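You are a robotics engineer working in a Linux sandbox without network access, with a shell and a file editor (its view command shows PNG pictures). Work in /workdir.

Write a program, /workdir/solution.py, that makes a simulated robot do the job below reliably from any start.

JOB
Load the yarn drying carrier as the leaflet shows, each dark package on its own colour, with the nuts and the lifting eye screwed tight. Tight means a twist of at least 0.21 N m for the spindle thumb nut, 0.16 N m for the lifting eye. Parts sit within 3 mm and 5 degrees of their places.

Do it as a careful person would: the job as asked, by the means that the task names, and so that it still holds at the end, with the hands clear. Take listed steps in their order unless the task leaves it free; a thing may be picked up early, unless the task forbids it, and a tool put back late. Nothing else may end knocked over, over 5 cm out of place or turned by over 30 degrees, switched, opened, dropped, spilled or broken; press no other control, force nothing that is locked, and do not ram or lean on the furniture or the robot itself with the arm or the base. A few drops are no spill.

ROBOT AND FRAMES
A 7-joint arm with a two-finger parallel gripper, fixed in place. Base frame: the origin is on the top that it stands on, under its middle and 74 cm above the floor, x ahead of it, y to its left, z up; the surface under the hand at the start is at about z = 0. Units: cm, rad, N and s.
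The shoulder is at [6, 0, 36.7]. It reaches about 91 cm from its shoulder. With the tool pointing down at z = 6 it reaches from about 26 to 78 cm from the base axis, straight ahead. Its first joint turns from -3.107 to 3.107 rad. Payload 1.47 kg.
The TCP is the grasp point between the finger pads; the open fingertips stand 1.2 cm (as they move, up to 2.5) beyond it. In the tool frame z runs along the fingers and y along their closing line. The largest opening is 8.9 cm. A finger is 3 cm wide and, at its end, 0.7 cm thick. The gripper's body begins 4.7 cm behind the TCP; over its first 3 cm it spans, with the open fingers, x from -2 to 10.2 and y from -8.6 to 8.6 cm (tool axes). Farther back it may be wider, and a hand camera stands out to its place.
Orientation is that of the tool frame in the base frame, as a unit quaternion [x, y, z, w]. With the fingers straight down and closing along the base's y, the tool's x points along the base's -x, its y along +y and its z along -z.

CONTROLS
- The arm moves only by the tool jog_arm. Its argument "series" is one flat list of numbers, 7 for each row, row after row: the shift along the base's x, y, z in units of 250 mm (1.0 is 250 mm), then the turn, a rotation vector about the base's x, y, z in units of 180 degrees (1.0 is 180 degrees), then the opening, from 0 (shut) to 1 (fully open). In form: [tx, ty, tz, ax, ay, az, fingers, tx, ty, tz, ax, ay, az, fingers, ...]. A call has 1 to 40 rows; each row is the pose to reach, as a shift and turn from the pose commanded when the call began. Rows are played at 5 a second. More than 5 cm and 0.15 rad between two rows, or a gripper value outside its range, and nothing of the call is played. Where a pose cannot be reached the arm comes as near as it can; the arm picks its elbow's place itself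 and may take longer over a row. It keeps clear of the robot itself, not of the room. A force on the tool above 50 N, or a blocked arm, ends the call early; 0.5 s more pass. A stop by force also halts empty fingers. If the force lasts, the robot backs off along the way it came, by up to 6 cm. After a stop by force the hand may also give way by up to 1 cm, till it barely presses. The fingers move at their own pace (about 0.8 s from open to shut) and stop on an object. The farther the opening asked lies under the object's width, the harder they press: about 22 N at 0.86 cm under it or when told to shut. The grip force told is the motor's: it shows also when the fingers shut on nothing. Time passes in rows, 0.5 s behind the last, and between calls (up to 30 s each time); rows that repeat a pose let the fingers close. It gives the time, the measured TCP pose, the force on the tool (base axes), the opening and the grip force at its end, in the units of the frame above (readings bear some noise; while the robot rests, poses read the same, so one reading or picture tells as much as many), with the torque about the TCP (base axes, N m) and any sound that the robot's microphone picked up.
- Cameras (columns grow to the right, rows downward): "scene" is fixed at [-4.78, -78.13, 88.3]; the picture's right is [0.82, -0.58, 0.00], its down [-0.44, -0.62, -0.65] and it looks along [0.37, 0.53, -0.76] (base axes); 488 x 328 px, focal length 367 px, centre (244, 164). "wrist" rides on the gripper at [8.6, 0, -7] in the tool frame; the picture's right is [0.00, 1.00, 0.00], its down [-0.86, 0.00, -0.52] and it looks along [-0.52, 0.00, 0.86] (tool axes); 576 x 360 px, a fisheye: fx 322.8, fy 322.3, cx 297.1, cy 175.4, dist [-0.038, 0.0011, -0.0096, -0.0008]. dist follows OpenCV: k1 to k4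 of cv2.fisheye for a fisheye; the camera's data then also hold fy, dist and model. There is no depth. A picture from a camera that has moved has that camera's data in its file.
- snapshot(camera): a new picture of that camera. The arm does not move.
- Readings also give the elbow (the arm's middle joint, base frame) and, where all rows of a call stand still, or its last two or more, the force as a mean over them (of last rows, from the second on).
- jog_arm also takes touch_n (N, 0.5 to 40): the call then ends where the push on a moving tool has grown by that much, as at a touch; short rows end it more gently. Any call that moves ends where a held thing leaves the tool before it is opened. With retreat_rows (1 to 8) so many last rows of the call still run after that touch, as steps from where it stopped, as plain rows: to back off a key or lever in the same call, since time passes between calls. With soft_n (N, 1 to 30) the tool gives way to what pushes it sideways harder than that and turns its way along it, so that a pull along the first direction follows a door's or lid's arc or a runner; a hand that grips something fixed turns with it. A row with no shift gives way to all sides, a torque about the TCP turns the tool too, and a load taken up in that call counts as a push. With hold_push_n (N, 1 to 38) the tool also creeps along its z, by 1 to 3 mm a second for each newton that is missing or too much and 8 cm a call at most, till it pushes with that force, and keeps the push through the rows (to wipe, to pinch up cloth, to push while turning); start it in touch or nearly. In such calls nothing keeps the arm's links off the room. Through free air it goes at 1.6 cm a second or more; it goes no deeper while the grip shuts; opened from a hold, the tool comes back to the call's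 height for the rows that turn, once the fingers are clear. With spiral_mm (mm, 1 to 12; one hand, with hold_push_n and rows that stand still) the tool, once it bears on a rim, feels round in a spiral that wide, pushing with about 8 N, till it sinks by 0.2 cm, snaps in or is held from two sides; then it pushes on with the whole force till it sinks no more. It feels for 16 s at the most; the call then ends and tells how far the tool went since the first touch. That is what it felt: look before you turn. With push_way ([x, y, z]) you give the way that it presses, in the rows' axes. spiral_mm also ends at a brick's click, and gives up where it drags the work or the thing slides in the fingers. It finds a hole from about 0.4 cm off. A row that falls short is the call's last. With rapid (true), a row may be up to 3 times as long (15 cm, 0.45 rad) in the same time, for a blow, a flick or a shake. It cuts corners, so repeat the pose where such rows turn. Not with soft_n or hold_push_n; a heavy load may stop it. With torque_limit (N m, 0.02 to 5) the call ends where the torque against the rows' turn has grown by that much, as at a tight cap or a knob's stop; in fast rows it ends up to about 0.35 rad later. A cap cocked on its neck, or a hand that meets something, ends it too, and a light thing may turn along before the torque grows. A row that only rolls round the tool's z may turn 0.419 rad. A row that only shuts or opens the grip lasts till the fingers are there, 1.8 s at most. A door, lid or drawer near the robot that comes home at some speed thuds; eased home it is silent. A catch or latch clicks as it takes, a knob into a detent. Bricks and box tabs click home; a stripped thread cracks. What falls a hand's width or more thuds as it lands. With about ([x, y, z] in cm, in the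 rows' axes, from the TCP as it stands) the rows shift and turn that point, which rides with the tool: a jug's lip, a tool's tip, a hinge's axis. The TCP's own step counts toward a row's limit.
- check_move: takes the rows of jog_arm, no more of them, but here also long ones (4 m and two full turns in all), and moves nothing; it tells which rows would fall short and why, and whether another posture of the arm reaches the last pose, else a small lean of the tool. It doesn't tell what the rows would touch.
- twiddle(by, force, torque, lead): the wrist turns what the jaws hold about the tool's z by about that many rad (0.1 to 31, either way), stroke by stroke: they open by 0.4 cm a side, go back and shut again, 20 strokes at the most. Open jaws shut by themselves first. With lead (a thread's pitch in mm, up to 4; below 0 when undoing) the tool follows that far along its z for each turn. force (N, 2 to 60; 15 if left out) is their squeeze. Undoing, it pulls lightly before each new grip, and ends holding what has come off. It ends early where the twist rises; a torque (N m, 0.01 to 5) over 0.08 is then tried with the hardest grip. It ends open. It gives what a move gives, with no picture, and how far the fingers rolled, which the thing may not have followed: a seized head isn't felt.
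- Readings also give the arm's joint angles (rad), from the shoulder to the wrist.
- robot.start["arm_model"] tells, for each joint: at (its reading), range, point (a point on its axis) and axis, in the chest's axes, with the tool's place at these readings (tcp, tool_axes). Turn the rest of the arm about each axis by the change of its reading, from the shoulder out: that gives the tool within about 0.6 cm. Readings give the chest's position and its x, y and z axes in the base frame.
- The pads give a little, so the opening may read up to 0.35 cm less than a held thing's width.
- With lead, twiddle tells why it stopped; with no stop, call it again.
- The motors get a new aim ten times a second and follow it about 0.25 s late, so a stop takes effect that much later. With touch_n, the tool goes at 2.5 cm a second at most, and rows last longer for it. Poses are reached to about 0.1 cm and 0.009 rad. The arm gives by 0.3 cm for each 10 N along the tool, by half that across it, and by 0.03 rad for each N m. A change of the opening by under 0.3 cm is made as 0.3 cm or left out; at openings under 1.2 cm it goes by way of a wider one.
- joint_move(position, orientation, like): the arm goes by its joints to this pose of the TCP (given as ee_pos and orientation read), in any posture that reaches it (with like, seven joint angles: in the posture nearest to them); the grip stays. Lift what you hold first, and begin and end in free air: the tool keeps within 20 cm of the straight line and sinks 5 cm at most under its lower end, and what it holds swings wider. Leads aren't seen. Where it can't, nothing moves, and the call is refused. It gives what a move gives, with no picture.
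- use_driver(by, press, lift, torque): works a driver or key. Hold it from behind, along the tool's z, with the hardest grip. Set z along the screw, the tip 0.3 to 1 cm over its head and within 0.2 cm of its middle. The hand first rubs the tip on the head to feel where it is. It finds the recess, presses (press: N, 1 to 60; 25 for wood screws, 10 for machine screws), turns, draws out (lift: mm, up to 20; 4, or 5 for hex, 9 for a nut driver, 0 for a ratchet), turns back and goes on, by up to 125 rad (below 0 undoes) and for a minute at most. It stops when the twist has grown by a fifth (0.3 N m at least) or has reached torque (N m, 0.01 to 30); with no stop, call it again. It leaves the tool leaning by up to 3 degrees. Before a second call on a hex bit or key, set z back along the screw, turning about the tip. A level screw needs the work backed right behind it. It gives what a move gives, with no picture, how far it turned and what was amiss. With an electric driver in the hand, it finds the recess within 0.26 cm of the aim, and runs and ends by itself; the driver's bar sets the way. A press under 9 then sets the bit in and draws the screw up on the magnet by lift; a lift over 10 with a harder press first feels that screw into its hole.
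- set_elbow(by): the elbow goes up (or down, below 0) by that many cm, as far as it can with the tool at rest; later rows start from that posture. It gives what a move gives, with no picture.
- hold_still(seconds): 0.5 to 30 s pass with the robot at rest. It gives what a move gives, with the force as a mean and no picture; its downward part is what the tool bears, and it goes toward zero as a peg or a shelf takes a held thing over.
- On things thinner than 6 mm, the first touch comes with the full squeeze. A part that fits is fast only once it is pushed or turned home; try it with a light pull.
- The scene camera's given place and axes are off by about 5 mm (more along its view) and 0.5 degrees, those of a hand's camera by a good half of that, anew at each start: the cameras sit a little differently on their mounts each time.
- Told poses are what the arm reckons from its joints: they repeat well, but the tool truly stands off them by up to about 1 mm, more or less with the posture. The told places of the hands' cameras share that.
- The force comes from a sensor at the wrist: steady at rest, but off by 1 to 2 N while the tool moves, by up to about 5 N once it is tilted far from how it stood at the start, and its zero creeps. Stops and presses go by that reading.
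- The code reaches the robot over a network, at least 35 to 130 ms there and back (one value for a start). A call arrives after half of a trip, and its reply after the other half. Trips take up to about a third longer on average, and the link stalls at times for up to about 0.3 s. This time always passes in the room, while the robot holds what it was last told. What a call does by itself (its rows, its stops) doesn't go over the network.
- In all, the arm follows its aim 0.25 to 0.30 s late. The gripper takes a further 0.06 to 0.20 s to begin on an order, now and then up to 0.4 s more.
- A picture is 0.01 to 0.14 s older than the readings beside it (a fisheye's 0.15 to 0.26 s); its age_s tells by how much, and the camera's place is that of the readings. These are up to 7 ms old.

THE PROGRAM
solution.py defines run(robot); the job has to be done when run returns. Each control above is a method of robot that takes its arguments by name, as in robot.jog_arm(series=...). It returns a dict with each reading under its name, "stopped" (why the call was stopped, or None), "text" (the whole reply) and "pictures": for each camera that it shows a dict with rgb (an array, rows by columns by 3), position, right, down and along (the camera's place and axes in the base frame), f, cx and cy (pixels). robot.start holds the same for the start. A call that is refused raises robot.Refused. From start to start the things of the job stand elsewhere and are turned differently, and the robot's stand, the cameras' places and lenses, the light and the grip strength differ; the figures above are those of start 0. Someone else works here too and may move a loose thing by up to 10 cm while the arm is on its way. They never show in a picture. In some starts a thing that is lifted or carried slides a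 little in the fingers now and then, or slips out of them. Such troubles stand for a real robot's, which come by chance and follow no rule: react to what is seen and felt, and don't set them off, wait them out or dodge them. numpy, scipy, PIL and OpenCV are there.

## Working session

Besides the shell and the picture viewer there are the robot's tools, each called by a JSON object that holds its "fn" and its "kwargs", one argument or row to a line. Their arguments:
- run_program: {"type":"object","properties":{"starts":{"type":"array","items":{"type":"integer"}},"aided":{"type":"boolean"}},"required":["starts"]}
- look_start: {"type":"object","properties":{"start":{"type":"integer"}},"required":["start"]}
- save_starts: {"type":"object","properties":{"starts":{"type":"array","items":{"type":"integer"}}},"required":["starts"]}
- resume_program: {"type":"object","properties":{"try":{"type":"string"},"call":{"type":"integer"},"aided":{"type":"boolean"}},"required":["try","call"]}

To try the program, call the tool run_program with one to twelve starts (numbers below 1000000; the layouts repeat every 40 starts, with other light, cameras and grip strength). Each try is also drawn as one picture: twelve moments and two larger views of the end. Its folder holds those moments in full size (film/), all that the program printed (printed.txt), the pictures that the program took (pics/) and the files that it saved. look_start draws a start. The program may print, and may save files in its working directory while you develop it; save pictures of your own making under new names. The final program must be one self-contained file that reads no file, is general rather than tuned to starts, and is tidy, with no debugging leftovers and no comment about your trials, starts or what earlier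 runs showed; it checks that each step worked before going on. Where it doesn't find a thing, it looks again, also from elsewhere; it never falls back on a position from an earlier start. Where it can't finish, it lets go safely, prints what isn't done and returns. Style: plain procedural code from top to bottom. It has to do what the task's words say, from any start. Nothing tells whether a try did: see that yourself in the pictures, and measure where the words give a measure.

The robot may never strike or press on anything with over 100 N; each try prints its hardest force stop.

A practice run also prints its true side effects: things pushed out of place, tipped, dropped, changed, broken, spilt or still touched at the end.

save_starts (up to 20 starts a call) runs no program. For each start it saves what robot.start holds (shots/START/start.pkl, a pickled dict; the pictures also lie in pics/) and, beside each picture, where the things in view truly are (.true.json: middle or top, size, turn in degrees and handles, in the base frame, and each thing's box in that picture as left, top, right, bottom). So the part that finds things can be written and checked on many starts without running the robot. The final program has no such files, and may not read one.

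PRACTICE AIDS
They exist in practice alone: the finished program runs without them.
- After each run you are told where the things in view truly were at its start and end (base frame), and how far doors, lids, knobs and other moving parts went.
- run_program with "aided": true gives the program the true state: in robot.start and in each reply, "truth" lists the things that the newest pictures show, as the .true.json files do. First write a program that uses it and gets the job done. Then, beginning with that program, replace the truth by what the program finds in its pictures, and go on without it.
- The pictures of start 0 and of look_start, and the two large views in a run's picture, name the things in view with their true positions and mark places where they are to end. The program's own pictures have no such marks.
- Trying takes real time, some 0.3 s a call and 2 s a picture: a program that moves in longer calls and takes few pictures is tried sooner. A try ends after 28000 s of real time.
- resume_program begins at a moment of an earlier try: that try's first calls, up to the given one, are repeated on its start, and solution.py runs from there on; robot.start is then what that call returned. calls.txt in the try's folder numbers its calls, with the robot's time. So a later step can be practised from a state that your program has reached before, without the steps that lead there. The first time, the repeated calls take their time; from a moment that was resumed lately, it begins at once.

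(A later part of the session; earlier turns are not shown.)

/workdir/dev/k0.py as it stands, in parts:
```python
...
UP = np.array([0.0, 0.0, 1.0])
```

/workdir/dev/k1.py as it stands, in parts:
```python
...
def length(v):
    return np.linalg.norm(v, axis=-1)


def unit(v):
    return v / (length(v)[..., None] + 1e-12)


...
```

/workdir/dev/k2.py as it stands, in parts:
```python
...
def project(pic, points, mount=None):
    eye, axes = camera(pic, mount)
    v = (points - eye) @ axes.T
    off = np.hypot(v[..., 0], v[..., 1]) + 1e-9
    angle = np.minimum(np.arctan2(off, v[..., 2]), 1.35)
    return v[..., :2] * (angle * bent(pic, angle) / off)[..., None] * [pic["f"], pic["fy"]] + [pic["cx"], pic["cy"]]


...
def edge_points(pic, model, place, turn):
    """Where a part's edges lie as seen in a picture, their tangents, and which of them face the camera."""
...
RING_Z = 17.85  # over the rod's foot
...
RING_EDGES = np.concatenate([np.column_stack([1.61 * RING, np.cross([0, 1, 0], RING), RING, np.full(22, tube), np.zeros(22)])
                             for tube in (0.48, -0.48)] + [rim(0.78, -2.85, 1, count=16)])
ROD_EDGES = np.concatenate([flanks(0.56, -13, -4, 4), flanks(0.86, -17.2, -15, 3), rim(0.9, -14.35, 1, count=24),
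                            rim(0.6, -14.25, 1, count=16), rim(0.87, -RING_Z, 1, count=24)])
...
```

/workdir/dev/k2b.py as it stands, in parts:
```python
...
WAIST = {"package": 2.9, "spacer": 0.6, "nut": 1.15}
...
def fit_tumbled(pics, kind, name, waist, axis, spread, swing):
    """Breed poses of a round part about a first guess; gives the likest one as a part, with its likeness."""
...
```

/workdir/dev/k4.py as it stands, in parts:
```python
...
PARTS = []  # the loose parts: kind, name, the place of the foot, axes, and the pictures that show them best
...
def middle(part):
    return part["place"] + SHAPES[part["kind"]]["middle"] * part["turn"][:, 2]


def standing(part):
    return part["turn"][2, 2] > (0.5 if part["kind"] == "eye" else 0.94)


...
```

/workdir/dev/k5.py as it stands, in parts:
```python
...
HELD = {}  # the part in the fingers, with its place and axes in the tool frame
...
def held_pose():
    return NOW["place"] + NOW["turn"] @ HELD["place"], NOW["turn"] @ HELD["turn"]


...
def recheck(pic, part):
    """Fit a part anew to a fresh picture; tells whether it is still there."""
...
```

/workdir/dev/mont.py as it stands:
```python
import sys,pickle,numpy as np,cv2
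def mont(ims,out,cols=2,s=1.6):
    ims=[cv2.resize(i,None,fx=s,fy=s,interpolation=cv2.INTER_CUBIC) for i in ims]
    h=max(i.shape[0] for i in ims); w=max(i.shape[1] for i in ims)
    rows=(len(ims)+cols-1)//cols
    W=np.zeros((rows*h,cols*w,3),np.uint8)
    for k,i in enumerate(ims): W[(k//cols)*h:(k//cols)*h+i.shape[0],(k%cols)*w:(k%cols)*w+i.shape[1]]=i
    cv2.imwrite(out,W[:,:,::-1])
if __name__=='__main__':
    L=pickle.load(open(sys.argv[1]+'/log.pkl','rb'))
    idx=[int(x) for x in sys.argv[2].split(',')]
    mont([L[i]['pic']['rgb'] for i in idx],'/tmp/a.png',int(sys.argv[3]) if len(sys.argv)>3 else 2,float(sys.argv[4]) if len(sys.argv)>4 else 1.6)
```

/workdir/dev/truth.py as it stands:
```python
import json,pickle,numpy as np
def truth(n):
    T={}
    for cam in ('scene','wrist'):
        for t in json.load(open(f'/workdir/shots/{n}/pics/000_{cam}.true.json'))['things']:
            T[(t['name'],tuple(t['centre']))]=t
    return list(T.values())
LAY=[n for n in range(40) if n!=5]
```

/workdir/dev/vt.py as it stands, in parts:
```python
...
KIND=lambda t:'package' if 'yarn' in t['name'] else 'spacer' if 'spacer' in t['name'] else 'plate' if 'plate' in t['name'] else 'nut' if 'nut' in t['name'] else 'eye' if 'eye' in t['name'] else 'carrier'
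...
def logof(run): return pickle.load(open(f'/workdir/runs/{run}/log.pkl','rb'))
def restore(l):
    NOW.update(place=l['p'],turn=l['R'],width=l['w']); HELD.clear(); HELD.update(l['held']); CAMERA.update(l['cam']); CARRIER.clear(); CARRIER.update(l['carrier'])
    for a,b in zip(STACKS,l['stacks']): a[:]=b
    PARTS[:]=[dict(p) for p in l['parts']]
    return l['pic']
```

```bash
cd /workdir; awk '/> do_step 0 nut/{f=1} /> do_step 1 nut/{f=0} f' runs/032_start67/trace.txt | grep -v "snap \|REFUSED\|found" | cut -c1-170 | head -90
```

```text
 > do_step 0 nut nut t=563
  > take {nut [19.12 -7.62  0.5 ]} t=563
   way 64 rank 0 cost 11.1 z[-0.28  0.49 -0.83] x[ 0.41 -0.71 -0.56] q[-1.29  0.4   0.44  2.78 -0.08  0.58  0.3 ]
     fit recheck ([19.01 -7.42  1.35], z[-0.  0.  1.], 0.55)
   < recheck { } {nut [19.12 -7.62  0.5 ]} = False
  < take  = False
  > free_hand  t=571
  < free_hand  = True
  > survey  t=575
   < find_carrier  = True
   < eye_in  = {eye [27.78 51.36  1.37]}
   < eye_in  = {eye [27.75 51.35  1.46]}
  < survey  = True
  > free_hand  t=631
  < free_hand  = True
  > survey  t=640
   < find_carrier  = True
   < eye_in  = {eye [27.81 51.37  1.28]}
   < eye_in  = {eye [27.73 51.34  1.45]}
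  < survey  = True
  > free_hand  t=699
  < free_hand  = True
  > survey  t=708
   < find_carrier  = True
   < eye_in  = {eye [27.8  51.38  1.38]}
   < eye_in  = {eye [27.78 51.37  1.39]}
  < survey  = True
  > free_hand  t=769
  < free_hand  = True
  > survey  t=779
   < find_carrier  = True
   < eye_in  = {eye [27.77 51.36  1.38]}
   < eye_in  = {eye [27.75 51.35  1.45]}
  < survey  = True
  tumbled nut [(array([ 18.38, -20.54,   1.47]), array([ 0.28, -0.09,  0.96]), np.float64(0.75))]
  > take {nut [ 18.14 -20.47   0.66]} t=838
   way 110 rank 0 cost 3.5 z[-0.28  0.09 -0.96] x[ 0.19 -0.97 -0.15] q[-0.38  0.37 -0.44  2.79  0.04  0.28  0.5 ]
     fit recheck ([ 18.26 -20.51   1.47], z[ 0.28 -0.09  0.96], 0.79)
   < recheck { } {nut [ 18.14 -20.47   0.66]} = True
   #502 jog_arm touch_=5 p [ 18.76 -20.7    3.62] w 4.35 F [-0.7, 0.5, 1.1] T [-0.11, -0.05, 0.01] q7 0.1 STOP row 8: the force on the tool changed by as much a  
   #503 jog_arm touch_=5 p [ 18.79 -20.66   3.62] w 4.35 F [-0.8, 1.0, 2.2] T [-0.05, -0.09, 0.04] q7 0.1 STOP row 2: the force on the tool changed by as much a  
   #506 jog_arm touch_=5 p [ 18.78 -20.58   3.62] w 3.55 F [-0.2, 1.3, -0.3] T [-0.06, -0.08, 0.02] q7 0.1 STOP row 4: the force on the tool changed by as much a  
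   #507 jog_arm touch_=5 p [ 18.8  -20.61   3.62] w 3.55 F [-0.2, 1.0, -0.4] T [-0.09, -0.06, 0.03] q7 0.1 STOP row 2: the force on the tool changed by as much a  
   < reach_down 3.10 0.60 = True
   < shut_on {nut [ 18.02 -20.43   0.66]} = True
   #510 jog_arm touch_=15 p [ 18.72 -20.66   6.75] w 3.17 F [-0.5, 0.9, -1.3] T [-0.11, -0.02, 0.02] q7 0.2   
  < take  = True
  > screw_on 0 t=888
   > hover 0 17.00 t=888
    way 138 rank 0 cost 1.7 z[-0.  0. -1.] x[-0.97  0.25  0.  ] q[ 1.93 -1.82 -1.14  2.98 -1.18  1.88 -1.1 ]
    < measure_held { } = True
      held [ 0.13 -0.    3.21] [ 0.  0. -1.] -> [-0.07  0.16  3.21] [ 0.  0. -1.]
    < aim { } 0 = [19.1  14.78 -0.  ]
   < hover  = True
   #522 jog_arm touch_=3,soft_n=1.5 p [19.07 14.71 21.82] w 3.17 F [-0.7, 0.7, -0.4] T [-0.1, -0.09, 0.0] q7 -1.1 STOP row 4: the force on the tool changed by as much a  
   #523 jog_arm touch_=3,soft_n=1.5 p [19.08 14.72 21.81] w 3.17 F [-0.6, 0.6, -0.2] T [-0.1, -0.09, 0.0] q7 -1.1 STOP row 2: the force on the tool changed by as much a  
   #524 jog_arm spiral=3,hold_p=4 p [19.33 14.81 21.02] w 3.01 F [0.0, 0.7, -0.5] T [-0.09, -0.07, -0.01] q7 -1.1 STOP row 5: it sank and bears again, or is held from two
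   < feel_in 0 3 = True
   > tighten 0 t=919
    > come_over 0 19.80 4.40 3.90 t=921
     way 141 rank 0 cost 7.7 z[-0.  0. -1.] x[ 0.71 -0.71 -0.  ] q[ 2.32 -0.66 -1.1   2.74  2.37 -0.9  -0.5 ]
     #533 jog_arm touch_=8 p [19.11 14.72 19.82] w 4.42 F [-0.6, 0.4, -1.1] T [-0.08, -0.09, -0.01] q7 -0.6   
    < come_over  = True
    > run_down nut t=933
     #537 jog_arm torque=0.12,soft_n=2,hold_p=4 p [19.29 14.81 19.78] w 3.01 F [-1.7, -0.8, 5.2] T [-0.08, -0.09, 0.02] q7 1.7   
       free_roll 1 0.00 model 0.00 [ 1.41 -0.2  -0.49  2.65  2.98 -0.68  1.69] 3.01
     #545 jog_arm torque=0.12,soft_n=2 p [19.22 14.82 19.78] w 3.07 F [-0.9, 0.4, -0.8] T [-0.06, -0.08, -0.03] q7 1.4   
       free_roll 1 0.00 model 0.00 [ 1.38 -0.21 -0.46  2.66  2.99 -0.67  1.39] 3.07
     #553 jog_arm torque=0.12,soft_n=2 p [19.3  14.85 19.76] w 3.14 F [2.2, -2.5, -0.2] T [-0.06, -0.12, 0.02] q7 0.8   
       free_roll 1 0.00 model 0.00 [ 1.47 -0.21 -0.55  2.65  2.96 -0.68  0.82] 3.14
     #561 jog_arm torque=0.12,soft_n=2 p [19.23 14.82 19.72] w 3.04 F [-0.5, 0.6, -0.9] T [-0.07, -0.09, -0.01] q7 0.8   
       free_roll 1 0.00 model 0.00 [ 1.42 -0.21 -0.51  2.65  2.99 -0.67  0.77] 3.04
     #569 jog_arm torque=0.12,soft_n=2 p [19.19 14.82 19.73] w 3.04 F [-0.9, 0.0, -0.9] T [-0.04, -0.07, 0.02] q7 0.5   
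       free_roll 1 0.00 model 0.00 [ 1.43 -0.21 -0.5   2.66  2.97 -0.67  0.51] 3.04
     #577 jog_arm torque=0.12,soft_n=2 p [19.24 14.81 19.75] w 3.14 F [-1.0, 0.0, -1.0] T [-0.09, -0.08, -0.02] q7 0.2   
       free_roll 1 0.00 model 0.00 [ 1.48 -0.21 -0.56  2.65  2.97 -0.68  0.21] 3.14
     #585 jog_arm torque=0.12,soft_n=2 p [19.28 14.86 19.73] w 3.07 F [0.0, 0.4, -0.6] T [-0.13, -0.08, -0.02] q7 0.2   
       free_roll 1 0.00 model 0.00 [ 1.46 -0.21 -0.55  2.65  2.98 -0.68  0.2 ] 3.07
     #593 jog_arm torque=0.12,soft_n=2 p [19.25 14.84 19.69] w 3.14 F [0.5, 0.2, -0.7] T [0.01, -0.03, 0.02] q7 0.2   
       free_roll 1 0.00 model 0.00 [ 1.42 -0.21 -0.5   2.65  2.98 -0.67  0.21] 3.14
     #601 jog_arm torque=0.12,soft_n=2 p [19.24 14.84 19.71] w 3.14 F [-0.6, 1.2, -0.6] T [-0.04, -0.01, -0.04] q7 -0.1   
       free_roll 1 0.00 model 0.00 [ 1.49 -0.22 -0.56  2.65  2.96 -0.67 -0.07] 3.14
     #609 jog_arm torque=0.12,soft_n=2 p [19.26 14.85 19.77] w 3.14 F [-0.9, 0.0, -0.5] T [-0.08, -0.07, -0.12] q7 -0.1 STOP row 15: the torque grew by the amount asked; 
       free_roll 1 0.00 model 0.00 [ 1.49 -0.21 -0.56  2.65  2.96 -0.68 -0.09] 3.14
     #617 jog_arm torque=0.28 p [19.24 14.81 19.84] w 3.01 F [0.3, 0.6, -0.7] T [-0.18, -0.01, -0.3] q7 -2.5 STOP row 10: the torque grew by the amount asked; the   
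     #624 jog_arm torque=0.28 p [19.24 14.84 19.8 ] w 3.01 F [-0.6, -0.2, -0.8] T [0.01, -0.01, -0.4] q7 -1.9 STOP row 9: the torque grew by the amount asked; the c  
    < run_down  = True
    > seated 0 nut t=1050
       fit shows_on ([19.33 14.62 17.35], z[ 0. -0.  1.], 0.92)
     < shows_on { } 0 nut = True
```

```bash
cd /workdir; awk '/> do_step 3 eye/{f=1} f' runs/032_start47/trace.txt | grep -v "snap \|REFUSED\|found\|find_carrier\|free_hand" | cut -c1-200 | tail -n +48 | head -40; grep -c "left the tool" runs/032_start47/trace.txt runs/031_start47/trace.txt; grep "left the tool" runs/032_start47/trace.txt runs/031_start47/trace.txt | cut -c1-200; ls runs/032_start47 runs/032_start47/film
```

```text
  tumbled eye []
  > inspect_eye {eye [38.36 46.    0.87]} t=2037
   < eye_in  = {eye [38.14 45.69  1.11]}
  < inspect_eye  = True
  > take {eye [38.14 45.69  1.11]} t=2062
   way 163 rank 0 cost 6.7 z[ 0.25 -0.2  -0.95] x[ 0.75 -0.59  0.32] q[ 1.38  0.89 -0.19  1.65 -0.23  0.74  2.1 ]
   < recheck { } {eye [38.14 45.69  1.11]} = True
   #1276 jog_arm touch_=5 p [30.45 51.69  3.45] w 2.41 F [-0.2, -0.2, 0.7] T [0.0, 0.0, 0.02] q7 2.1   
   < reach_down 1.10 0.25 = True
   < shut_on {eye [38.14 45.69  1.11]} = True
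   #1278 jog_arm touch_=15 p [30.5  51.67  6.43] w 1.16 F [-0.3, -0.2, -2.2] T [0.02, -0.06, 0.03] q7 2.1   
  < take  = True
  > put_down  t=2080
   way 129 rank 0 cost 4.4 z[-0.63 -0.7  -0.34] x[ 0.23  0.25 -0.94] q[1.17 1.44 0.21 0.67 0.31 2.15 0.5 ]
   #1289 jog_arm touch_=3 p [ 9.85 46.63  9.84] w 1.16 F [0.3, 1.4, 1.4] T [0.1, -0.14, 0.1] q7 0.5 STOP row 13: the force on the tool changed by as much   
   #1290 jog_arm touch_=3 p [ 9.88 46.61  9.84] w 1.16 F [-0.5, 1.6, 1.7] T [0.09, -0.03, 0.09] q7 0.5 STOP row 3: the force on the tool changed by as much a  
  < put_down  = True
  > inspect_eye {eye [ 8.44 45.09  0.  ]} t=2102
   < eye_in  = {eye [ 7.59 46.65  0.35]}
  < inspect_eye  = True
  > survey  t=2136
   < eye_in  = None
  < survey  = True
  tumbled eye []
  > survey  t=2184
   < eye_in  = None
  < survey  = True
  tumbled eye []
 < do_step  = False
runs/032_start47/trace.txt:3
runs/031_start47/trace.txt:0
runs/032_start47/trace.txt:   #837 jog_arm  p [ 32.38 -26.93  19.1 ] w 0.0 F [0.7, 0.7, 0.5] T [-0.09, 0.08, 0.05] q7 -0.6 STOP row 5: the held thing left the tool; the commande  
runs/032_start47/trace.txt:   #1135 jog_arm  p [29.56 51.67 31.65] w 0.0 F [-0.1, 0.0, 0.2] T [0.0, 0.0, 0.02] q7 2.2 STOP row 8: the held thing left the tool; the commande {'heard': 'thud'} 
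runs/032_start47/trace.txt:   #1193 jog_arm touch_=15 p [30.39 51.77  5.37] w 0.0 F [0.0, -0.1, 0.4] T [0.02, 0.01, 0.01] q7 2.3 STOP row 5: the held thing left the tool; the commande  
runs/032_start47:
calls.txt
film
film.png
log.pkl
pics
printed.txt
solution.py
trace.txt

runs/032_start47/film:
00_0s.png
01_63s.png
02_156s.png
03_252s.png
04_387s.png
05_534s.png
06_817s.png
07_1120s.png
08_1383s.png
09_1620s.png
10_2002s.png
11_2231s.png
```

```bash
cd /workdir; cat dev/vt.py; cat dev/t29.py; cat dev/t15.py; cat dev/ed.py
```

```text
import sys,pickle,time; sys.path.insert(0,'/workdir/dev')
for f in ('k0','k1','k2','k2b','k3','k4','k5','k6'): exec(open(f'/workdir/dev/{f}.py').read())
from truth import *
from mont import mont
np.set_printoptions(precision=2,suppress=True,linewidth=200)
def load(run):
    L=pickle.load(open(f'/workdir/runs/{run}/log.pkl','rb')); out=[]
    for l in L:
        if l.get('cam','wrist')!='wrist': out.append(None); continue
        R=l['R'] if 'R' in l else Rotation.from_quat(l['q']).as_matrix()
        b=finger_balls(l.get('w',7)); 
        out.append(dict(l['pic'],place=l['p'],turn=R,truth=l.get('truth'),hiders=np.column_stack([l['p']+b[:,:3]@R.T,b[:,3]+0.2])))
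    return out
def white(pics):
    px=np.concatenate([p['rgb'][::4,::4].reshape(-1,3) for p in pics if p]).astype(float)
    s=np.ptp(px,axis=1)/px.max(1).clip(1); b=px.mean(1)
    CAMERA['white']=np.median(px[(s<.25)&(b>np.percentile(b,55))],0)
KIND=lambda t:'package' if 'yarn' in t['name'] else 'spacer' if 'spacer' in t['name'] else 'plate' if 'plate' in t['name'] else 'nut' if 'nut' in t['name'] else 'eye' if 'eye' in t['name'] else 'carrier'
def tparts(T):
    out=[]
    for t in T:
        k=KIND(t)
        if k=='carrier':
            for nm,a in zip(DARK,np.radians(t.get('yaw',0)+np.array([-90,30,150]))): out.append(dict(kind='seat',name=nm,place=np.array([t['centre'][0]+6.5*np.cos(a),t['centre'][1]+6.5*np.sin(a),2.7]),tilt=0))
        elif k!='eye': out.append(dict(kind=k,name=t['name'].split()[0] if k=='package' else k,place=np.array([*t['centre'][:2],t['foot_top_z'][0]]),tilt=t.get('tilt',0)))
    return out
def overlay(pic,model,place,turn,half=None,K=4):
    P,_,f=edge_points(pic,model,place,turn); uv=project(pic,P); ok=f&in_sight(pic,P)
    c=uv.mean(0); half=half or int(abs(uv-c).max()*1.25)+4; K=200/half
    M=np.array([[K,0,200-K*c[0]],[0,K,200-K*c[1]]]); im=cv2.warpAffine(pic['rgb'],M,(400,400),flags=cv2.INTER_CUBIC)
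    for p in uv[ok]: cv2.circle(im,tuple(int(round(x*4)) for x in (p-c)*K+200),5,(255,0,255),-1,cv2.LINE_AA,2)
    return im
import os
def prepared(run):
    pics=load(run); white(pics); f=f'/workdir/runs/{run}/cal.pkl'
    if not os.path.exists(f):
        CAMERA['mount']=np.zeros(6)
        F=[s for p in pics for k in SHAPES if k!='eye' for s in sightings(p,k,2.7 if k=='seat' else .4)]
        G=grouped(F); calibrate(G)
        for s in F: s['pic']=[i for i,p in enumerate(pics) if p is s['pic']][0]
        pickle.dump((CAMERA['mount'],G),open(f,'wb'))
    CAMERA['mount'],G=pickle.load(open(f,'rb'))
    for g in G:
        for s in g: s['pic']=pics[s['pic']]
    return pics,G
SURV=[f'014_start{n}' for n in [1,2,3,4,6,7,8,9,10,11,14,23]]
def logof(run): return pickle.load(open(f'/workdir/runs/{run}/log.pkl','rb'))
def restore(l):
    NOW.update(place=l['p'],turn=l['R'],width=l['w']); HELD.clear(); HELD.update(l['held']); CAMERA.update(l['cam']); CARRIER.clear(); CARRIER.update(l['carrier'])
    for a,b in zip(STACKS,l['stacks']): a[:]=b
    PARTS[:]=[dict(p) for p in l['parts']]
    return l['pic']
from vt import *
from PIL import Image
ims=[]
for a in sys.argv[1:]:
    run,pt,lo,hi,half,n=a.split(':'); pt=np.array([float(x) for x in pt.split(',')]); half=float(half)
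    L=logof(run); CAMERA.update(L[-1]['cam'])
    c=[(length(l['pic']['position']-pt),i) for i,l in enumerate(L) if int(lo)<=i<int(hi) and in_sight(l['pic'],pt[None])[0]]
    for d,i in sorted(c)[:int(n)]:
        p=L[i]['pic']; u=project(p,pt); K=150/(half*323/d)
        ims.append(cv2.warpAffine(p['rgb'],np.array([[K,0,150-K*u[0]],[0,K,150-K*u[1]]]),(300,300),flags=cv2.INTER_CUBIC)); print(run,i,round(d),end='; ')
while len(ims)%4: ims.append(0*ims[0])
Image.fromarray(np.vstack([np.hstack(ims[i:i+4]) for i in range(0,len(ims),4)])).save('pics/m.png')
from vt import *
from PIL import Image
ims=[]
for a in sys.argv[1:]:
    run,i=a.split(':'); L=logof(run); l=L[int(i)]; ims.append(l['pic']['rgb'])
    print(a,l['p'],[ (t['centre'],t.get('tilt')) for t in l['truth'] if 'eye' in t['name']])
while len(ims)%2: ims.append(0*ims[0])
Image.fromarray(np.vstack([np.hstack(ims[i:i+2]) for i in range(0,len(ims),2)])).save('pics/m.png')
def sub(f,old,new,count=1):
    f='/workdir/dev/%s.py'%f
    s=open(f).read(); assert s.count(old)>=1,(f,old); open(f,'w').write(s.replace(old,new) if count==0 else s.replace(old,new,count))
def fn(f,name,new):
    import re
    f='/workdir/dev/%s.py'%f; s=open(f).read(); a=s.index('def %s('%name); m=re.search(r'\n\n\n(?=\S)',s[a:]); b=a+m.start()+1 if m else len(s)
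    open(f,'w').write(s[:a]+new.strip('\n')+'\n'+s[b:])
```

```bash
cd /workdir; cat > dev/t30.py <<'E'
from vt import *
L=logof(sys.argv[1])
for i,l in enumerate(L):
    if i>=int(sys.argv[2]) and i<int(sys.argv[3]) and l['truth']:
        e=[(t['centre'],t.get('tilt'),t.get('foot_top_z')) for t in l['truth'] if sys.argv[4] in t['name']]
        if e: print(i,int(l['t']),l['p'],e)
E
python3 dev/t30.py 032_start47 0 1000 eye | awk 'NR%9==0' | tail -22
```

```text
(no output)
```

View /workdir/runs/032_start47/film.png

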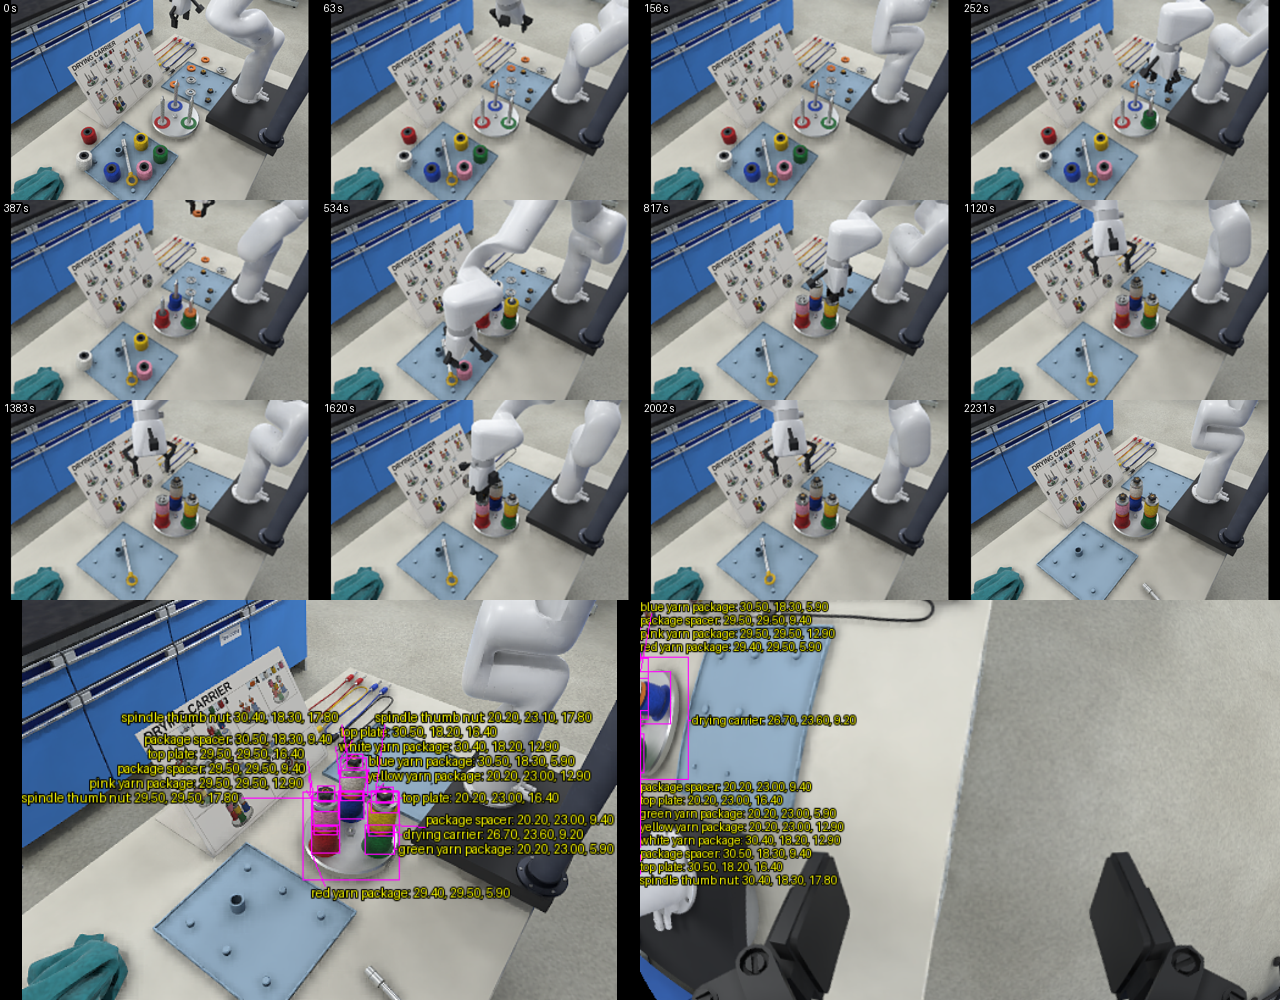

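```bash
cd /workdir; awk '/> put_down  t=2080/{f=1} f' runs/032_start47/trace.txt | head -14 | cut -c1-150; grep -n "put_down" -A4 runs/0[23]*_start{0,9,49}/trace.txt | grep -E "put_down|way|jog" | cut -c1-190 | tail -22
```

```text
  > put_down  t=2080
   way 129 rank 0 cost 4.4 z[-0.63 -0.7  -0.34] x[ 0.23  0.25 -0.94] q[1.17 1.44 0.21 0.67 0.31 2.15 0.5 ]
   snap 197 [10.21 45.4  43.03]
   #1289 jog_arm touch_=3 p [ 9.85 46.63  9.84] w 1.16 F [0.3, 1.4, 1.4] T [0.1, -0.14, 0.1] q7 0.5 STOP row 13: the force on the tool changed by as m
   #1290 jog_arm touch_=3 p [ 9.88 46.61  9.84] w 1.16 F [-0.5, 1.6, 1.7] T [0.09, -0.03, 0.09] q7 0.5 STOP row 3: the force on the tool changed by as
  < put_down  = True
  > inspect_eye {eye [ 8.44 45.09  0.  ]} t=2102
   snap 198 [25.35 39.47 34.55]
   snap 199 [17.34 50.16 34.56]
   REFUSED joint_move [ 1.04  0.32 -0.12  1.44  1.48  0.09 -1.19] [ 1.84  0.35  0.32  1.74  2.58 -1.43 -0.8 ] it found no way there; nothing moved
   REFUSED joint_move [ 1.47  0.33  0.07  1.61  2.01 -0.66 -0.97] [ 1.84  0.35  0.32  1.74  2.58 -1.43 -0.8 ] it found no way there; nothing moved
   REFUSED joint_move [ 1.6   0.34  0.26  1.68  2.27 -1.06 -0.87] [ 1.84  0.35  0.32  1.74  2.58 -1.43 -0.8 ] it found no way there; nothing moved
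   REFUSED joint_move [ 0.95 -0.42 -0.2   1.96  1.53 -0.22 -0.46] [ 1.84  0.35  0.32  1.74  2.58 -1.43 -0.8 ] it found no way there; nothing moved
   REFUSED joint_move [ 1.39 -0.04  0.06  1.85  2.05 -0.82 -0.62] [ 1.84  0.35  0.32  1.74  2.58 -1.43 -0.8 ] it found no way there; nothing moved
runs/021_start0/trace.txt:46: < put_down  = True
runs/022_start0/trace.txt:230:   > put_down  t=436
runs/022_start0/trace.txt-231-    way 110 rank 0 cost 0.5 z[ 0.01  0.   -1.  ] x[0.87 0.5  0.01] q[-1.59  0.27  0.08  2.76 -0.14  0.12 -1.9 ]
runs/022_start0/trace.txt-233-    #269 jog_arm touch_=3 p [  9.07 -31.84   5.36] w 5.52 F [0.4, -0.1, -0.4] T [0.04, 0.07, -0.03] q7 -2.0 STOP row 13: the force on the tool changed by as muc
runs/022_start0/trace.txt-234-    #270 jog_arm touch_=3 p [  9.08 -31.85   5.36] w 5.52 F [0.4, -0.1, -0.2] T [0.02, 0.06, -0.02] q7 -2.0 STOP row 2: the force on the tool changed by as much
runs/022_start0/trace.txt:235:   < put_down  = True
runs/022_start0/trace.txt:633:  > put_down  t=1942
runs/022_start0/trace.txt-634-   way 118 rank 0 cost 3.3 z[-0.77  0.61 -0.2 ] x[-0.16  0.12  0.98] q[-0.81  1.14 -0.38  1.55 -0.21  1.75  2.7 ]
runs/022_start0/trace.txt-636-   #768 jog_arm touch_=3 p [  9.6  -34.27   6.91] w 1.2 F [1.6, 0.1, -0.3] T [0.09, 0.1, 0.16] q7 2.7 STOP row 15: the force on the tool changed by as much   
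runs/022_start0/trace.txt-637-   #769 jog_arm touch_=3 p [  9.6  -34.27   6.91] w 1.2 F [1.6, 0.0, 0.1] T [0.08, 0.09, 0.16] q7 2.7 STOP row 3: the force on the tool changed by as much a  
runs/022_start0/trace.txt:638:  < put_down  = True
runs/024_start0/trace.txt:204:  > put_down  t=436
runs/024_start0/trace.txt-205-   way 129 rank 0 cost 3.5 z[-0.75  0.67  0.  ] x[ 0. -0.  1.] q[-0.61  1.39 -0.65  1.41 -0.01  1.95  2.5 ]
runs/024_start0/trace.txt-207-   #311 jog_arm touch_=3 p [ 10.32 -32.7    8.19] w 1.15 F [0.4, -0.2, -0.2] T [0.09, 0.08, 0.08] q7 2.5 STOP row 15: the force on the tool changed by as much  
runs/024_start0/trace.txt-208-   #312 jog_arm touch_=3 p [ 10.32 -32.71   8.19] w 1.15 F [0.4, -0.1, 0.0] T [0.11, 0.1, 0.09] q7 2.5 STOP row 3: the force on the tool changed by as much a  
runs/024_start0/trace.txt:209:  < put_down  = True
runs/032_start49/trace.txt:339:  > put_down  t=843
runs/032_start49/trace.txt-340-   way 129 rank 0 cost 2.2 z[ 0.21 -0.79 -0.58] x[ 0.15 -0.56  0.81] q[ 1.3   1.17 -0.63  1.59 -0.2   1.09  2.3 ]
runs/032_start49/trace.txt-342-   #436 jog_arm touch_=3 p [50.63 23.18  2.9 ] w 5.61 F [-0.7, -1.6, 0.7] T [0.15, -0.07, 0.12] q7 2.4 STOP row 14: the force on the tool changed by as much   
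runs/032_start49/trace.txt-343-   #437 jog_arm touch_=3 p [50.61 23.2   2.89] w 5.61 F [-1.1, -1.6, 1.0] T [0.16, -0.05, 0.09] q7 2.4 STOP row 2: the force on the tool changed by as much a  
runs/032_start49/trace.txt:344:  < put_down  = True
runs/032_start49/trace.txt-346-   way 150 rank 0 cost 3.9 z[-0.1  -0.17 -0.98] x[ 0.49  0.85 -0.2 ] q[ 0.58  0.68 -0.1   1.92 -0.06  0.71 -0.5 ]
```

```bash
cd /workdir; cat > dev/t31.py <<'E'
from vt import *
from PIL import Image
ims=[]
for a in sys.argv[1:]:
    run,i=a.split(':'); L=logof(run); l=L[int(i)]; pic=restore(l); im=pic['rgb'].copy()
    if HELD and HELD['kind']=='eye':
        p,R=held_pose(); P,_,f=edge_points(pic,np.concatenate([RING_EDGES,ROD_EDGES]),p+RING_Z*R[:,2],R)
        for u in project(pic,P)[f]: cv2.circle(im,tuple(int(x) for x in u),1,(255,0,255),-1)
        print(HELD['place'],HELD['turn'][:,2],R[:,2])
    ims.append(im)
while len(ims)%2: ims.append(0*ims[0])
Image.fromarray(np.vstack([np.hstack(ims[i:i+2]) for i in range(0,len(ims),2)])).save('pics/m.png')
E
python3 dev/t31.py 032_start47:196 032_start47:197 032_start47:198 032_start47:199
```

```text
[ 8.53 -0.    5.31] [-0.94  0.   -0.34] [-0.01  0.01  1.  ]
```

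View /workdir/pics/m.png

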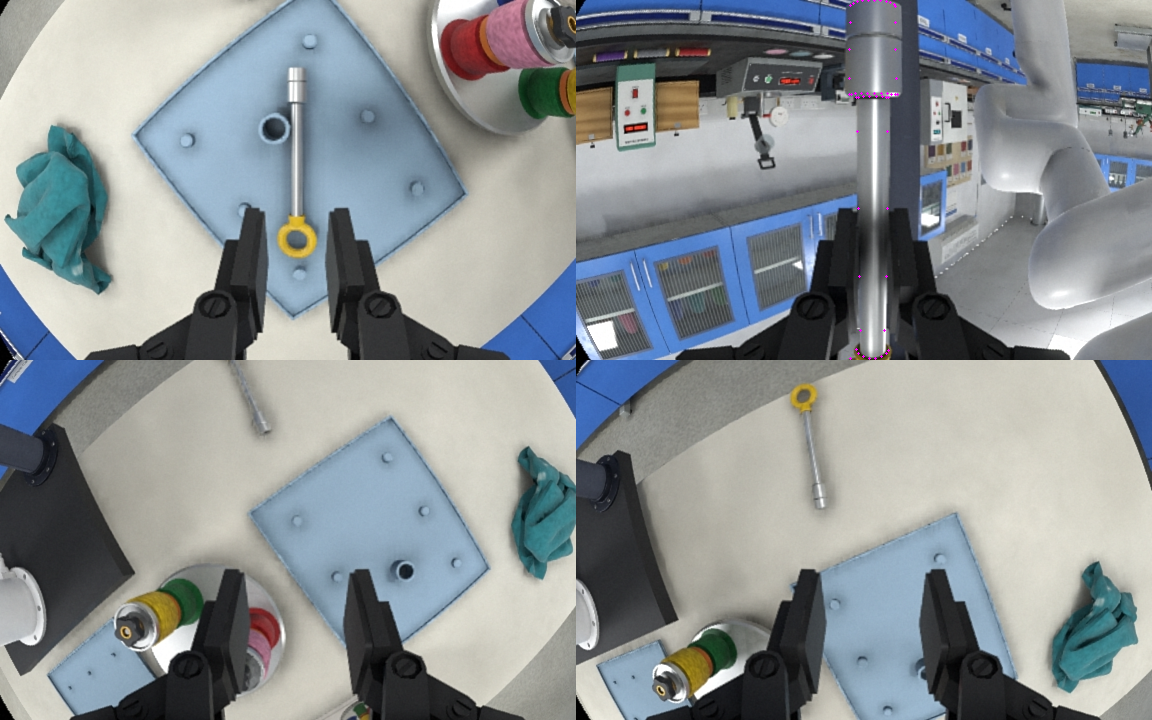

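```bash
cd /workdir; cat > dev/t32.py <<'E'
from vt import *
L=logof('032_start47')
for i in (197,198,200,202,203):
    l=L[i]; print(i,l['p'],[(p['place'],p['turn'][:,2]) for p in l['parts'] if p['kind']=='eye'])
print(L[197]['R'])
E
python3 dev/t32.py; python3 dev/t29.py 032_start47:33.5,52,2:150:200:3:4 032_start47:33.5,52,2:0:20:3:4; grep -A12 "032_start47" /dev/null; sed -n 1285,1296p runs/032_start47/calls.txt | cut -c1-200
```

```text
197 [10.21 45.4  43.03] []
198 [25.35 39.47 34.55] [(array([ 8.44, 45.09,  0.  ]), array([0., 0., 1.]))]
200 [-1.22 36.05 34.57] [(array([ 8.44, 45.09,  0.  ]), array([0., 0., 1.]))]
202 [ 44.47 -18.18  34.55] [(array([ 7.59, 46.65,  0.35]), array([-0.97,  0.23,  0.03]))]
203 [46.63 12.58 34.57] [(array([ 7.59, 46.65,  0.35]), array([-0.97,  0.23,  0.03]))]
[[ 0.24  0.74 -0.63]
 [ 0.24 -0.67 -0.7 ]
 [-0.94  0.01 -0.34]]
032_start47 196 31; 032_start47 173 31; 032_start47 158 31; 032_start47 195 43; 032_start47 15 43; 032_start47 10 43; 032_start47 11 44; 032_start47 16 45; 1285 2089.4 s check_move
1286 2090.5 s hold_still
1287 2090.6 s snapshot
1288 2093.9 s jog_arm
1289 2097.2 s jog_arm
1290 2098.3 s jog_arm
1291 2099.6 s jog_arm
1292 2100.4 s jog_arm
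1293 2102.5 s jog_arm
1294 2106.4 s joint_move
1295 2107.5 s hold_still
1296 2107.6 s snapshot
```

View /workdir/pics/m.png

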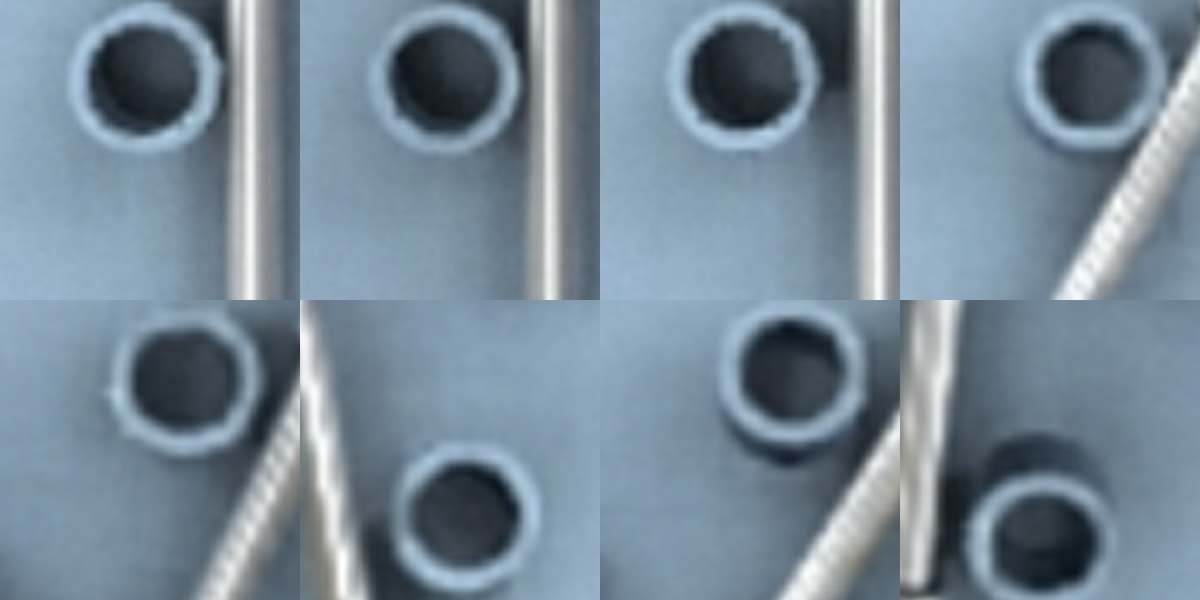

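```bash
cd /workdir; awk '/> do_step 0 nut/{f=1} f' runs/032_start67/trace.txt | grep -E "snap|take|tumbled" | grep -A1 -E "take|tumbled" | cut -c1-150 | head -30; cat > dev/t33.py <<'E'
from vt import *
L=logof(sys.argv[1])
print([(t['centre'],t.get('tilt')) for t in L[0]['truth'] if sys.argv[2] in t['name']])
print([p['place'] for p in L[int(sys.argv[3])]['parts'] if p['kind']==sys.argv[2]])
E
python3 dev/t33.py 032_start67 nut 30; python3 dev/t29.py 032_start67:19.1,-7.5,1.5:0:52:3.5:4 032_start67:18.3,-20.5,1.5:0:100:3.5:4
```

```text
  > take {nut [19.12 -7.62  0.5 ]} t=563
   snap 48 [ 24.62 -11.66  11.46]
  < take  = False
   snap 49 [ 22.06 -39.35  34.58]
--
  tumbled nut [(array([ 18.38, -20.54,   1.47]), array([ 0.28, -0.09,  0.96]), np.float64(0.75))]
  > take {nut [ 18.14 -20.47   0.66]} t=838
   snap 89 [ 18.95 -20.69  11.15]
  < take  = True
    snap 90 [22.67 13.71 23.5 ]
--
  tumbled nut [(array([19.  , -7.91,  1.38]), array([ 0.27, -0.01,  0.96]), np.float64(0.73))]
  > take {nut [18.77 -7.91  0.56]} t=1316
   snap 132 [ 25.   -11.18  11.19]
  < take  = True
    snap 133 [32.51  8.1  23.77]
--
  tumbled nut [(array([19.41, -3.18,  1.43]), array([ 0.36, -0.07,  0.93]), np.float64(0.74))]
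  > take {nut [19.1  -3.12  0.64]} t=1762
   snap 175 [27.4  -5.09 11.34]
  < take  = True
   snap 176 [ 21.36 -32.46  33.99]
  > take {nut [ 22.04 -32.5    0.  ]} t=1828
   snap 177 [ 21.97 -32.48  10.53]
  < take  = True
    snap 178 [32.27 21.19 22.93]
--
  > take {eye [27.68 51.33  1.45]} t=2005
   snap 184 [30.63 44.76 23.48]
  < take  = True
[([20.1, -3.5, 1.4], 0), ([19.3, -7.7, 1.4], 0), ([18.5, -20.4, 1.4], 0)]
[array([19.12, -7.62,  0.5 ]), array([19.9 , -3.58,  0.5 ]), array([ 18.52, -20.55,   0.5 ])]
032_start67 45 19; 032_start67 42 19; 032_start67 48 21; 032_start67 39 26; 032_start67 48 16; 032_start67 89 18; 032_start67 24 25; 032_start67 25 42; 
```

View /workdir/pics/m.png

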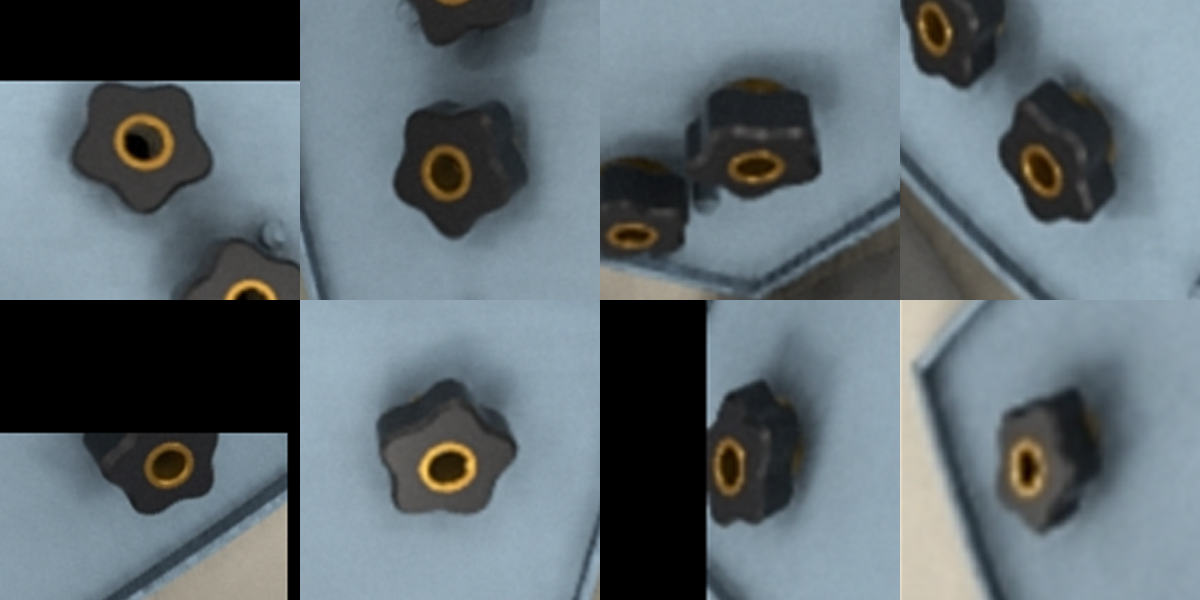

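```bash
cd /workdir; cat > dev/t34.py <<'E'
from vt import *
import glob,re,os
from PIL import Image
ims=[]
for run in sorted(glob.glob('/workdir/runs/03[12]_*')):
    tr=open(run+'/trace.txt').read(); run=os.path.basename(run); L=None
    for m in re.finditer(r'snap (\d+) .*\n(?:.*fit recheck.*\n)*\s*< recheck \{ \} \{(\w+) \[(.*?)\]\} = (\w+)',tr):
        if m[2]!='nut' and m[4]=='True': continue
        L=L or logof(run); l=L[int(m[1])]; pic=restore(l); pl=np.array([float(x) for x in m[3].split()])
        c=[p for p in PARTS if p['name']==m[2]]
        if not c: continue
        part=min(c,key=lambda p:length(p['place']-pl)); part['pics']=[L[i]['pic'] for i in part['pics']]
        if not standing(part) or part['kind']=='eye': print(run,m[1],m[2],m[4],'not standing'); continue
        T=[np.array(t['centre']) for t in l['truth'] if KIND(t)==part['kind']]; T=min(T,key=lambda c:length(c-middle(part))) if T else np.zeros(3)
        ob=np.arccos(unit(pic['position']-middle(part))[2]); b=middle(part)
        ft=fit_tumbled([pic],part['kind'],part['name'],part['place']+WAIST[part['kind']]*UP,UP,0.2,0.02) if part['kind'] in WAIST else None
        r=recheck(pic,part)
        print(run,m[1],m[2],m[4],r,'obl %.2f'%ob,'surv',(b-T)[:2],'re',(middle(part)-T)[:2],'lik %.2f'%ft['likeness'] if ft else '')
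E
python3 dev/t34.py
```

```text
031_start47 90 nut True True obl 0.92 surv [-0.03  0.1 ] re [-0.04  0.03] lik 0.56
031_start47 93 nut True True obl 0.73 surv [-0.02  0.1 ] re [-0.01  0.02] lik 0.53
031_start47 106 nut False False obl 0.47 surv [-16.54   5.81] re [-16.54   5.81] lik 0.00
031_start47 165 nut False False obl 0.48 surv [-16.88   5.88] re [-16.88   5.88] lik 0.00
031_start49 159 white False not standing
031_start59 74 nut True True obl 0.81 surv [ 0.07 -0.12] re [-0.15 -0.12] lik 0.49
031_start59 77 nut True True obl 0.47 surv [-0.  -0.2] re [ 0.05 -0.27] lik 0.54
031_start59 80 nut True True obl 0.60 surv [-0.16  0.03] re [-0.16 -0.04] lik 0.51
031_start63 76 nut True True obl 0.48 surv [0.11 0.06] re [ 0.01 -0.09] lik 0.53
031_start63 79 nut True True obl 0.75 surv [ 0.41 -0.82] re [ 0.22 -0.71] lik 0.38
031_start63 110 nut True not standing
031_start64 48 nut True True obl 0.88 surv [-0.08 -0.08] re [0.02 0.08] lik 0.54
031_start64 51 nut True True obl 0.90 surv [0.03 0.09] re [0.06 0.08] lik 0.55
031_start64 64 nut True True obl 0.48 surv [-0.    0.13] re [0.01 0.07] lik 0.58
031_start64 67 nut True True obl 0.61 surv [-0.02  0.12] re [0.04 0.  ] lik 0.55
031_start65 20 green False False obl 0.46 surv [-6.65  2.82] re [-6.65  2.82] lik 0.05
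031_start65 70 nut False False obl 0.92 surv [-0.24  0.11] re [-0.24  0.11] lik 0.55
031_start65 83 nut True True obl 0.06 surv [-0.09  0.04] re [-0.04  0.07] lik 0.60
031_start65 86 nut False False obl 0.92 surv [-0.19  0.13] re [-0.19  0.13] lik 0.55
031_start65 99 nut True True obl 0.58 surv [-0.12  0.16] re [-0.14  0.02] lik 0.50
031_start65 113 nut False False obl 0.94 surv [-0.19  0.13] re [-0.19  0.13] lik 0.53
031_start65 126 nut True True obl 0.48 surv [-0.2  -0.06] re [-0.02  0.08] lik 0.52
031_start65 129 nut True True obl 0.93 surv [-0.03 -0.01] re [ 0.12 -0.02] lik 0.53
031_start67 48 nut True True obl 0.30 surv [-0.32 -0.42] re [-0.26 -0.01] lik 0.55
031_start67 70 nut True True obl 0.60 surv [-0.12 -0.12] re [-0.06 -0.16] lik 0.51
031_start67 97 nut True True obl 0.09 surv [-0.03 -0.09] re [ 0.02 -0.11] lik 0.61
031_start67 112 nut True True obl 0.48 surv [-0.16 -0.16] re [ 0.01 -0.07] lik 0.55
031_start67 127 nut False False obl 0.47 surv [ 10.79 -17.31] re [ 10.79 -17.31] lik 0.00
031_start67 140 nut True True obl 0.47 surv [-0.16 -0.16] re [ 0.01 -0.13] lik 0.57
031_start67 155 nut True True obl 0.59 surv [-0.08 -0.02] re [ 0.03 -0.08] lik 0.50
031_start69 64 nut True True obl 0.84 surv [-0.09  0.01] re [-0.01 -0.07] lik 0.54
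031_start69 67 nut True True obl 0.88 surv [0.06 0.02] re [ 0.05 -0.07] lik 0.59
031_start69 70 nut True True obl 0.60 surv [-0.09 -0.02] re [-0.01  0.  ] lik 0.53
031_start70 63 nut True True obl 0.30 surv [-0.1  -0.02] re [-0.02 -0.07] lik 0.58
031_start70 66 nut True True obl 0.64 surv [ 0.07 -0.14] re [-0.   -0.06] lik 0.52
031_start70 69 nut True True obl 0.59 surv [ 0.06 -0.07] re [-0.01 -0.01] lik 0.52
031_start70 155 eye False not standing
031_start73 48 nut True True obl 0.14 surv [-0.19 -0.03] re [-0.05 -0.1 ] lik 0.61
031_start73 51 nut True True obl 0.78 surv [-0.17 -0.08] re [-0.15  0.01] lik 0.55
031_start73 54 nut True True obl 0.48 surv [-0.17 -0.02] re [-0.16  0.  ] lik 0.55
031_start76 46 plate False False obl 0.70 surv [-1.45  7.27] re [-1.45  7.27] 
031_start76 68 nut True True obl 0.67 surv [0.16 0.13] re [0.12 0.26] lik 0.53
031_start76 71 nut True True obl 0.94 surv [-0.06  0.21] re [0.09 0.29] lik 0.51
031_start76 74 nut True True obl 0.59 surv [0.12 0.07] re [0.03 0.09] lik 0.54
032_start47 63 nut True True obl 0.87 surv [-0.02  0.08] re [-0.03  0.03] lik 0.53
032_start47 66 nut True True obl 0.73 surv [0.02 0.13] re [0.06 0.06] lik 0.53
032_start47 103 nut True not standing
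032_start47 114 nut True not standing
032_start47 123 nut True not standing
032_start47 125 nut True True obl 0.46 surv [-0.2   0.07] re [0.01 0.07] lik 0.58
032_start63 48 nut True not standing
032_start63 50 nut True True obl 0.47 surv [-0.08  0.38] re [0.03 0.07] lik 0.53
032_start63 53 nut True True obl 0.47 surv [ 0.13 -0.03] re [ 0.24 -0.09] lik 0.55
032_start63 56 nut True True obl 0.48 surv [ 0.06 -0.07] re [-0.02 -0.13] lik 0.55
032_start67 48 nut False False obl 1.01 surv [-0.18  0.08] re [-0.18  0.08] lik 0.52
032_start67 89 nut True True obl 0.59 surv [-0.12 -0.14] re [-0.24 -0.11] lik 0.52
032_start67 132 nut True True obl 0.20 surv [-0.2  -0.11] re [-0.24 -0.02] lik 0.61
032_start67 175 nut True not standing
032_start67 177 nut True True obl 0.47 surv [-0.46 -0.1 ] re [-0.17 -0.19] lik 0.58
032_start69 16 blue False False obl 0.46 surv [-0.37 -8.49] re [-0.37 -8.49] lik 0.01
032_start69 321 yellow False False obl 0.47 surv [ 6.37 -0.71] re [ 6.37 -0.71] lik 0.00
032_start69 333 yellow False False obl 0.46 surv [ 1.26 -0.88] re [ 1.26 -0.88] lik 0.68
032_start69 343 yellow False False obl 0.48 surv [-2.2  -0.02] re [-2.2  -0.02] lik 0.08
```

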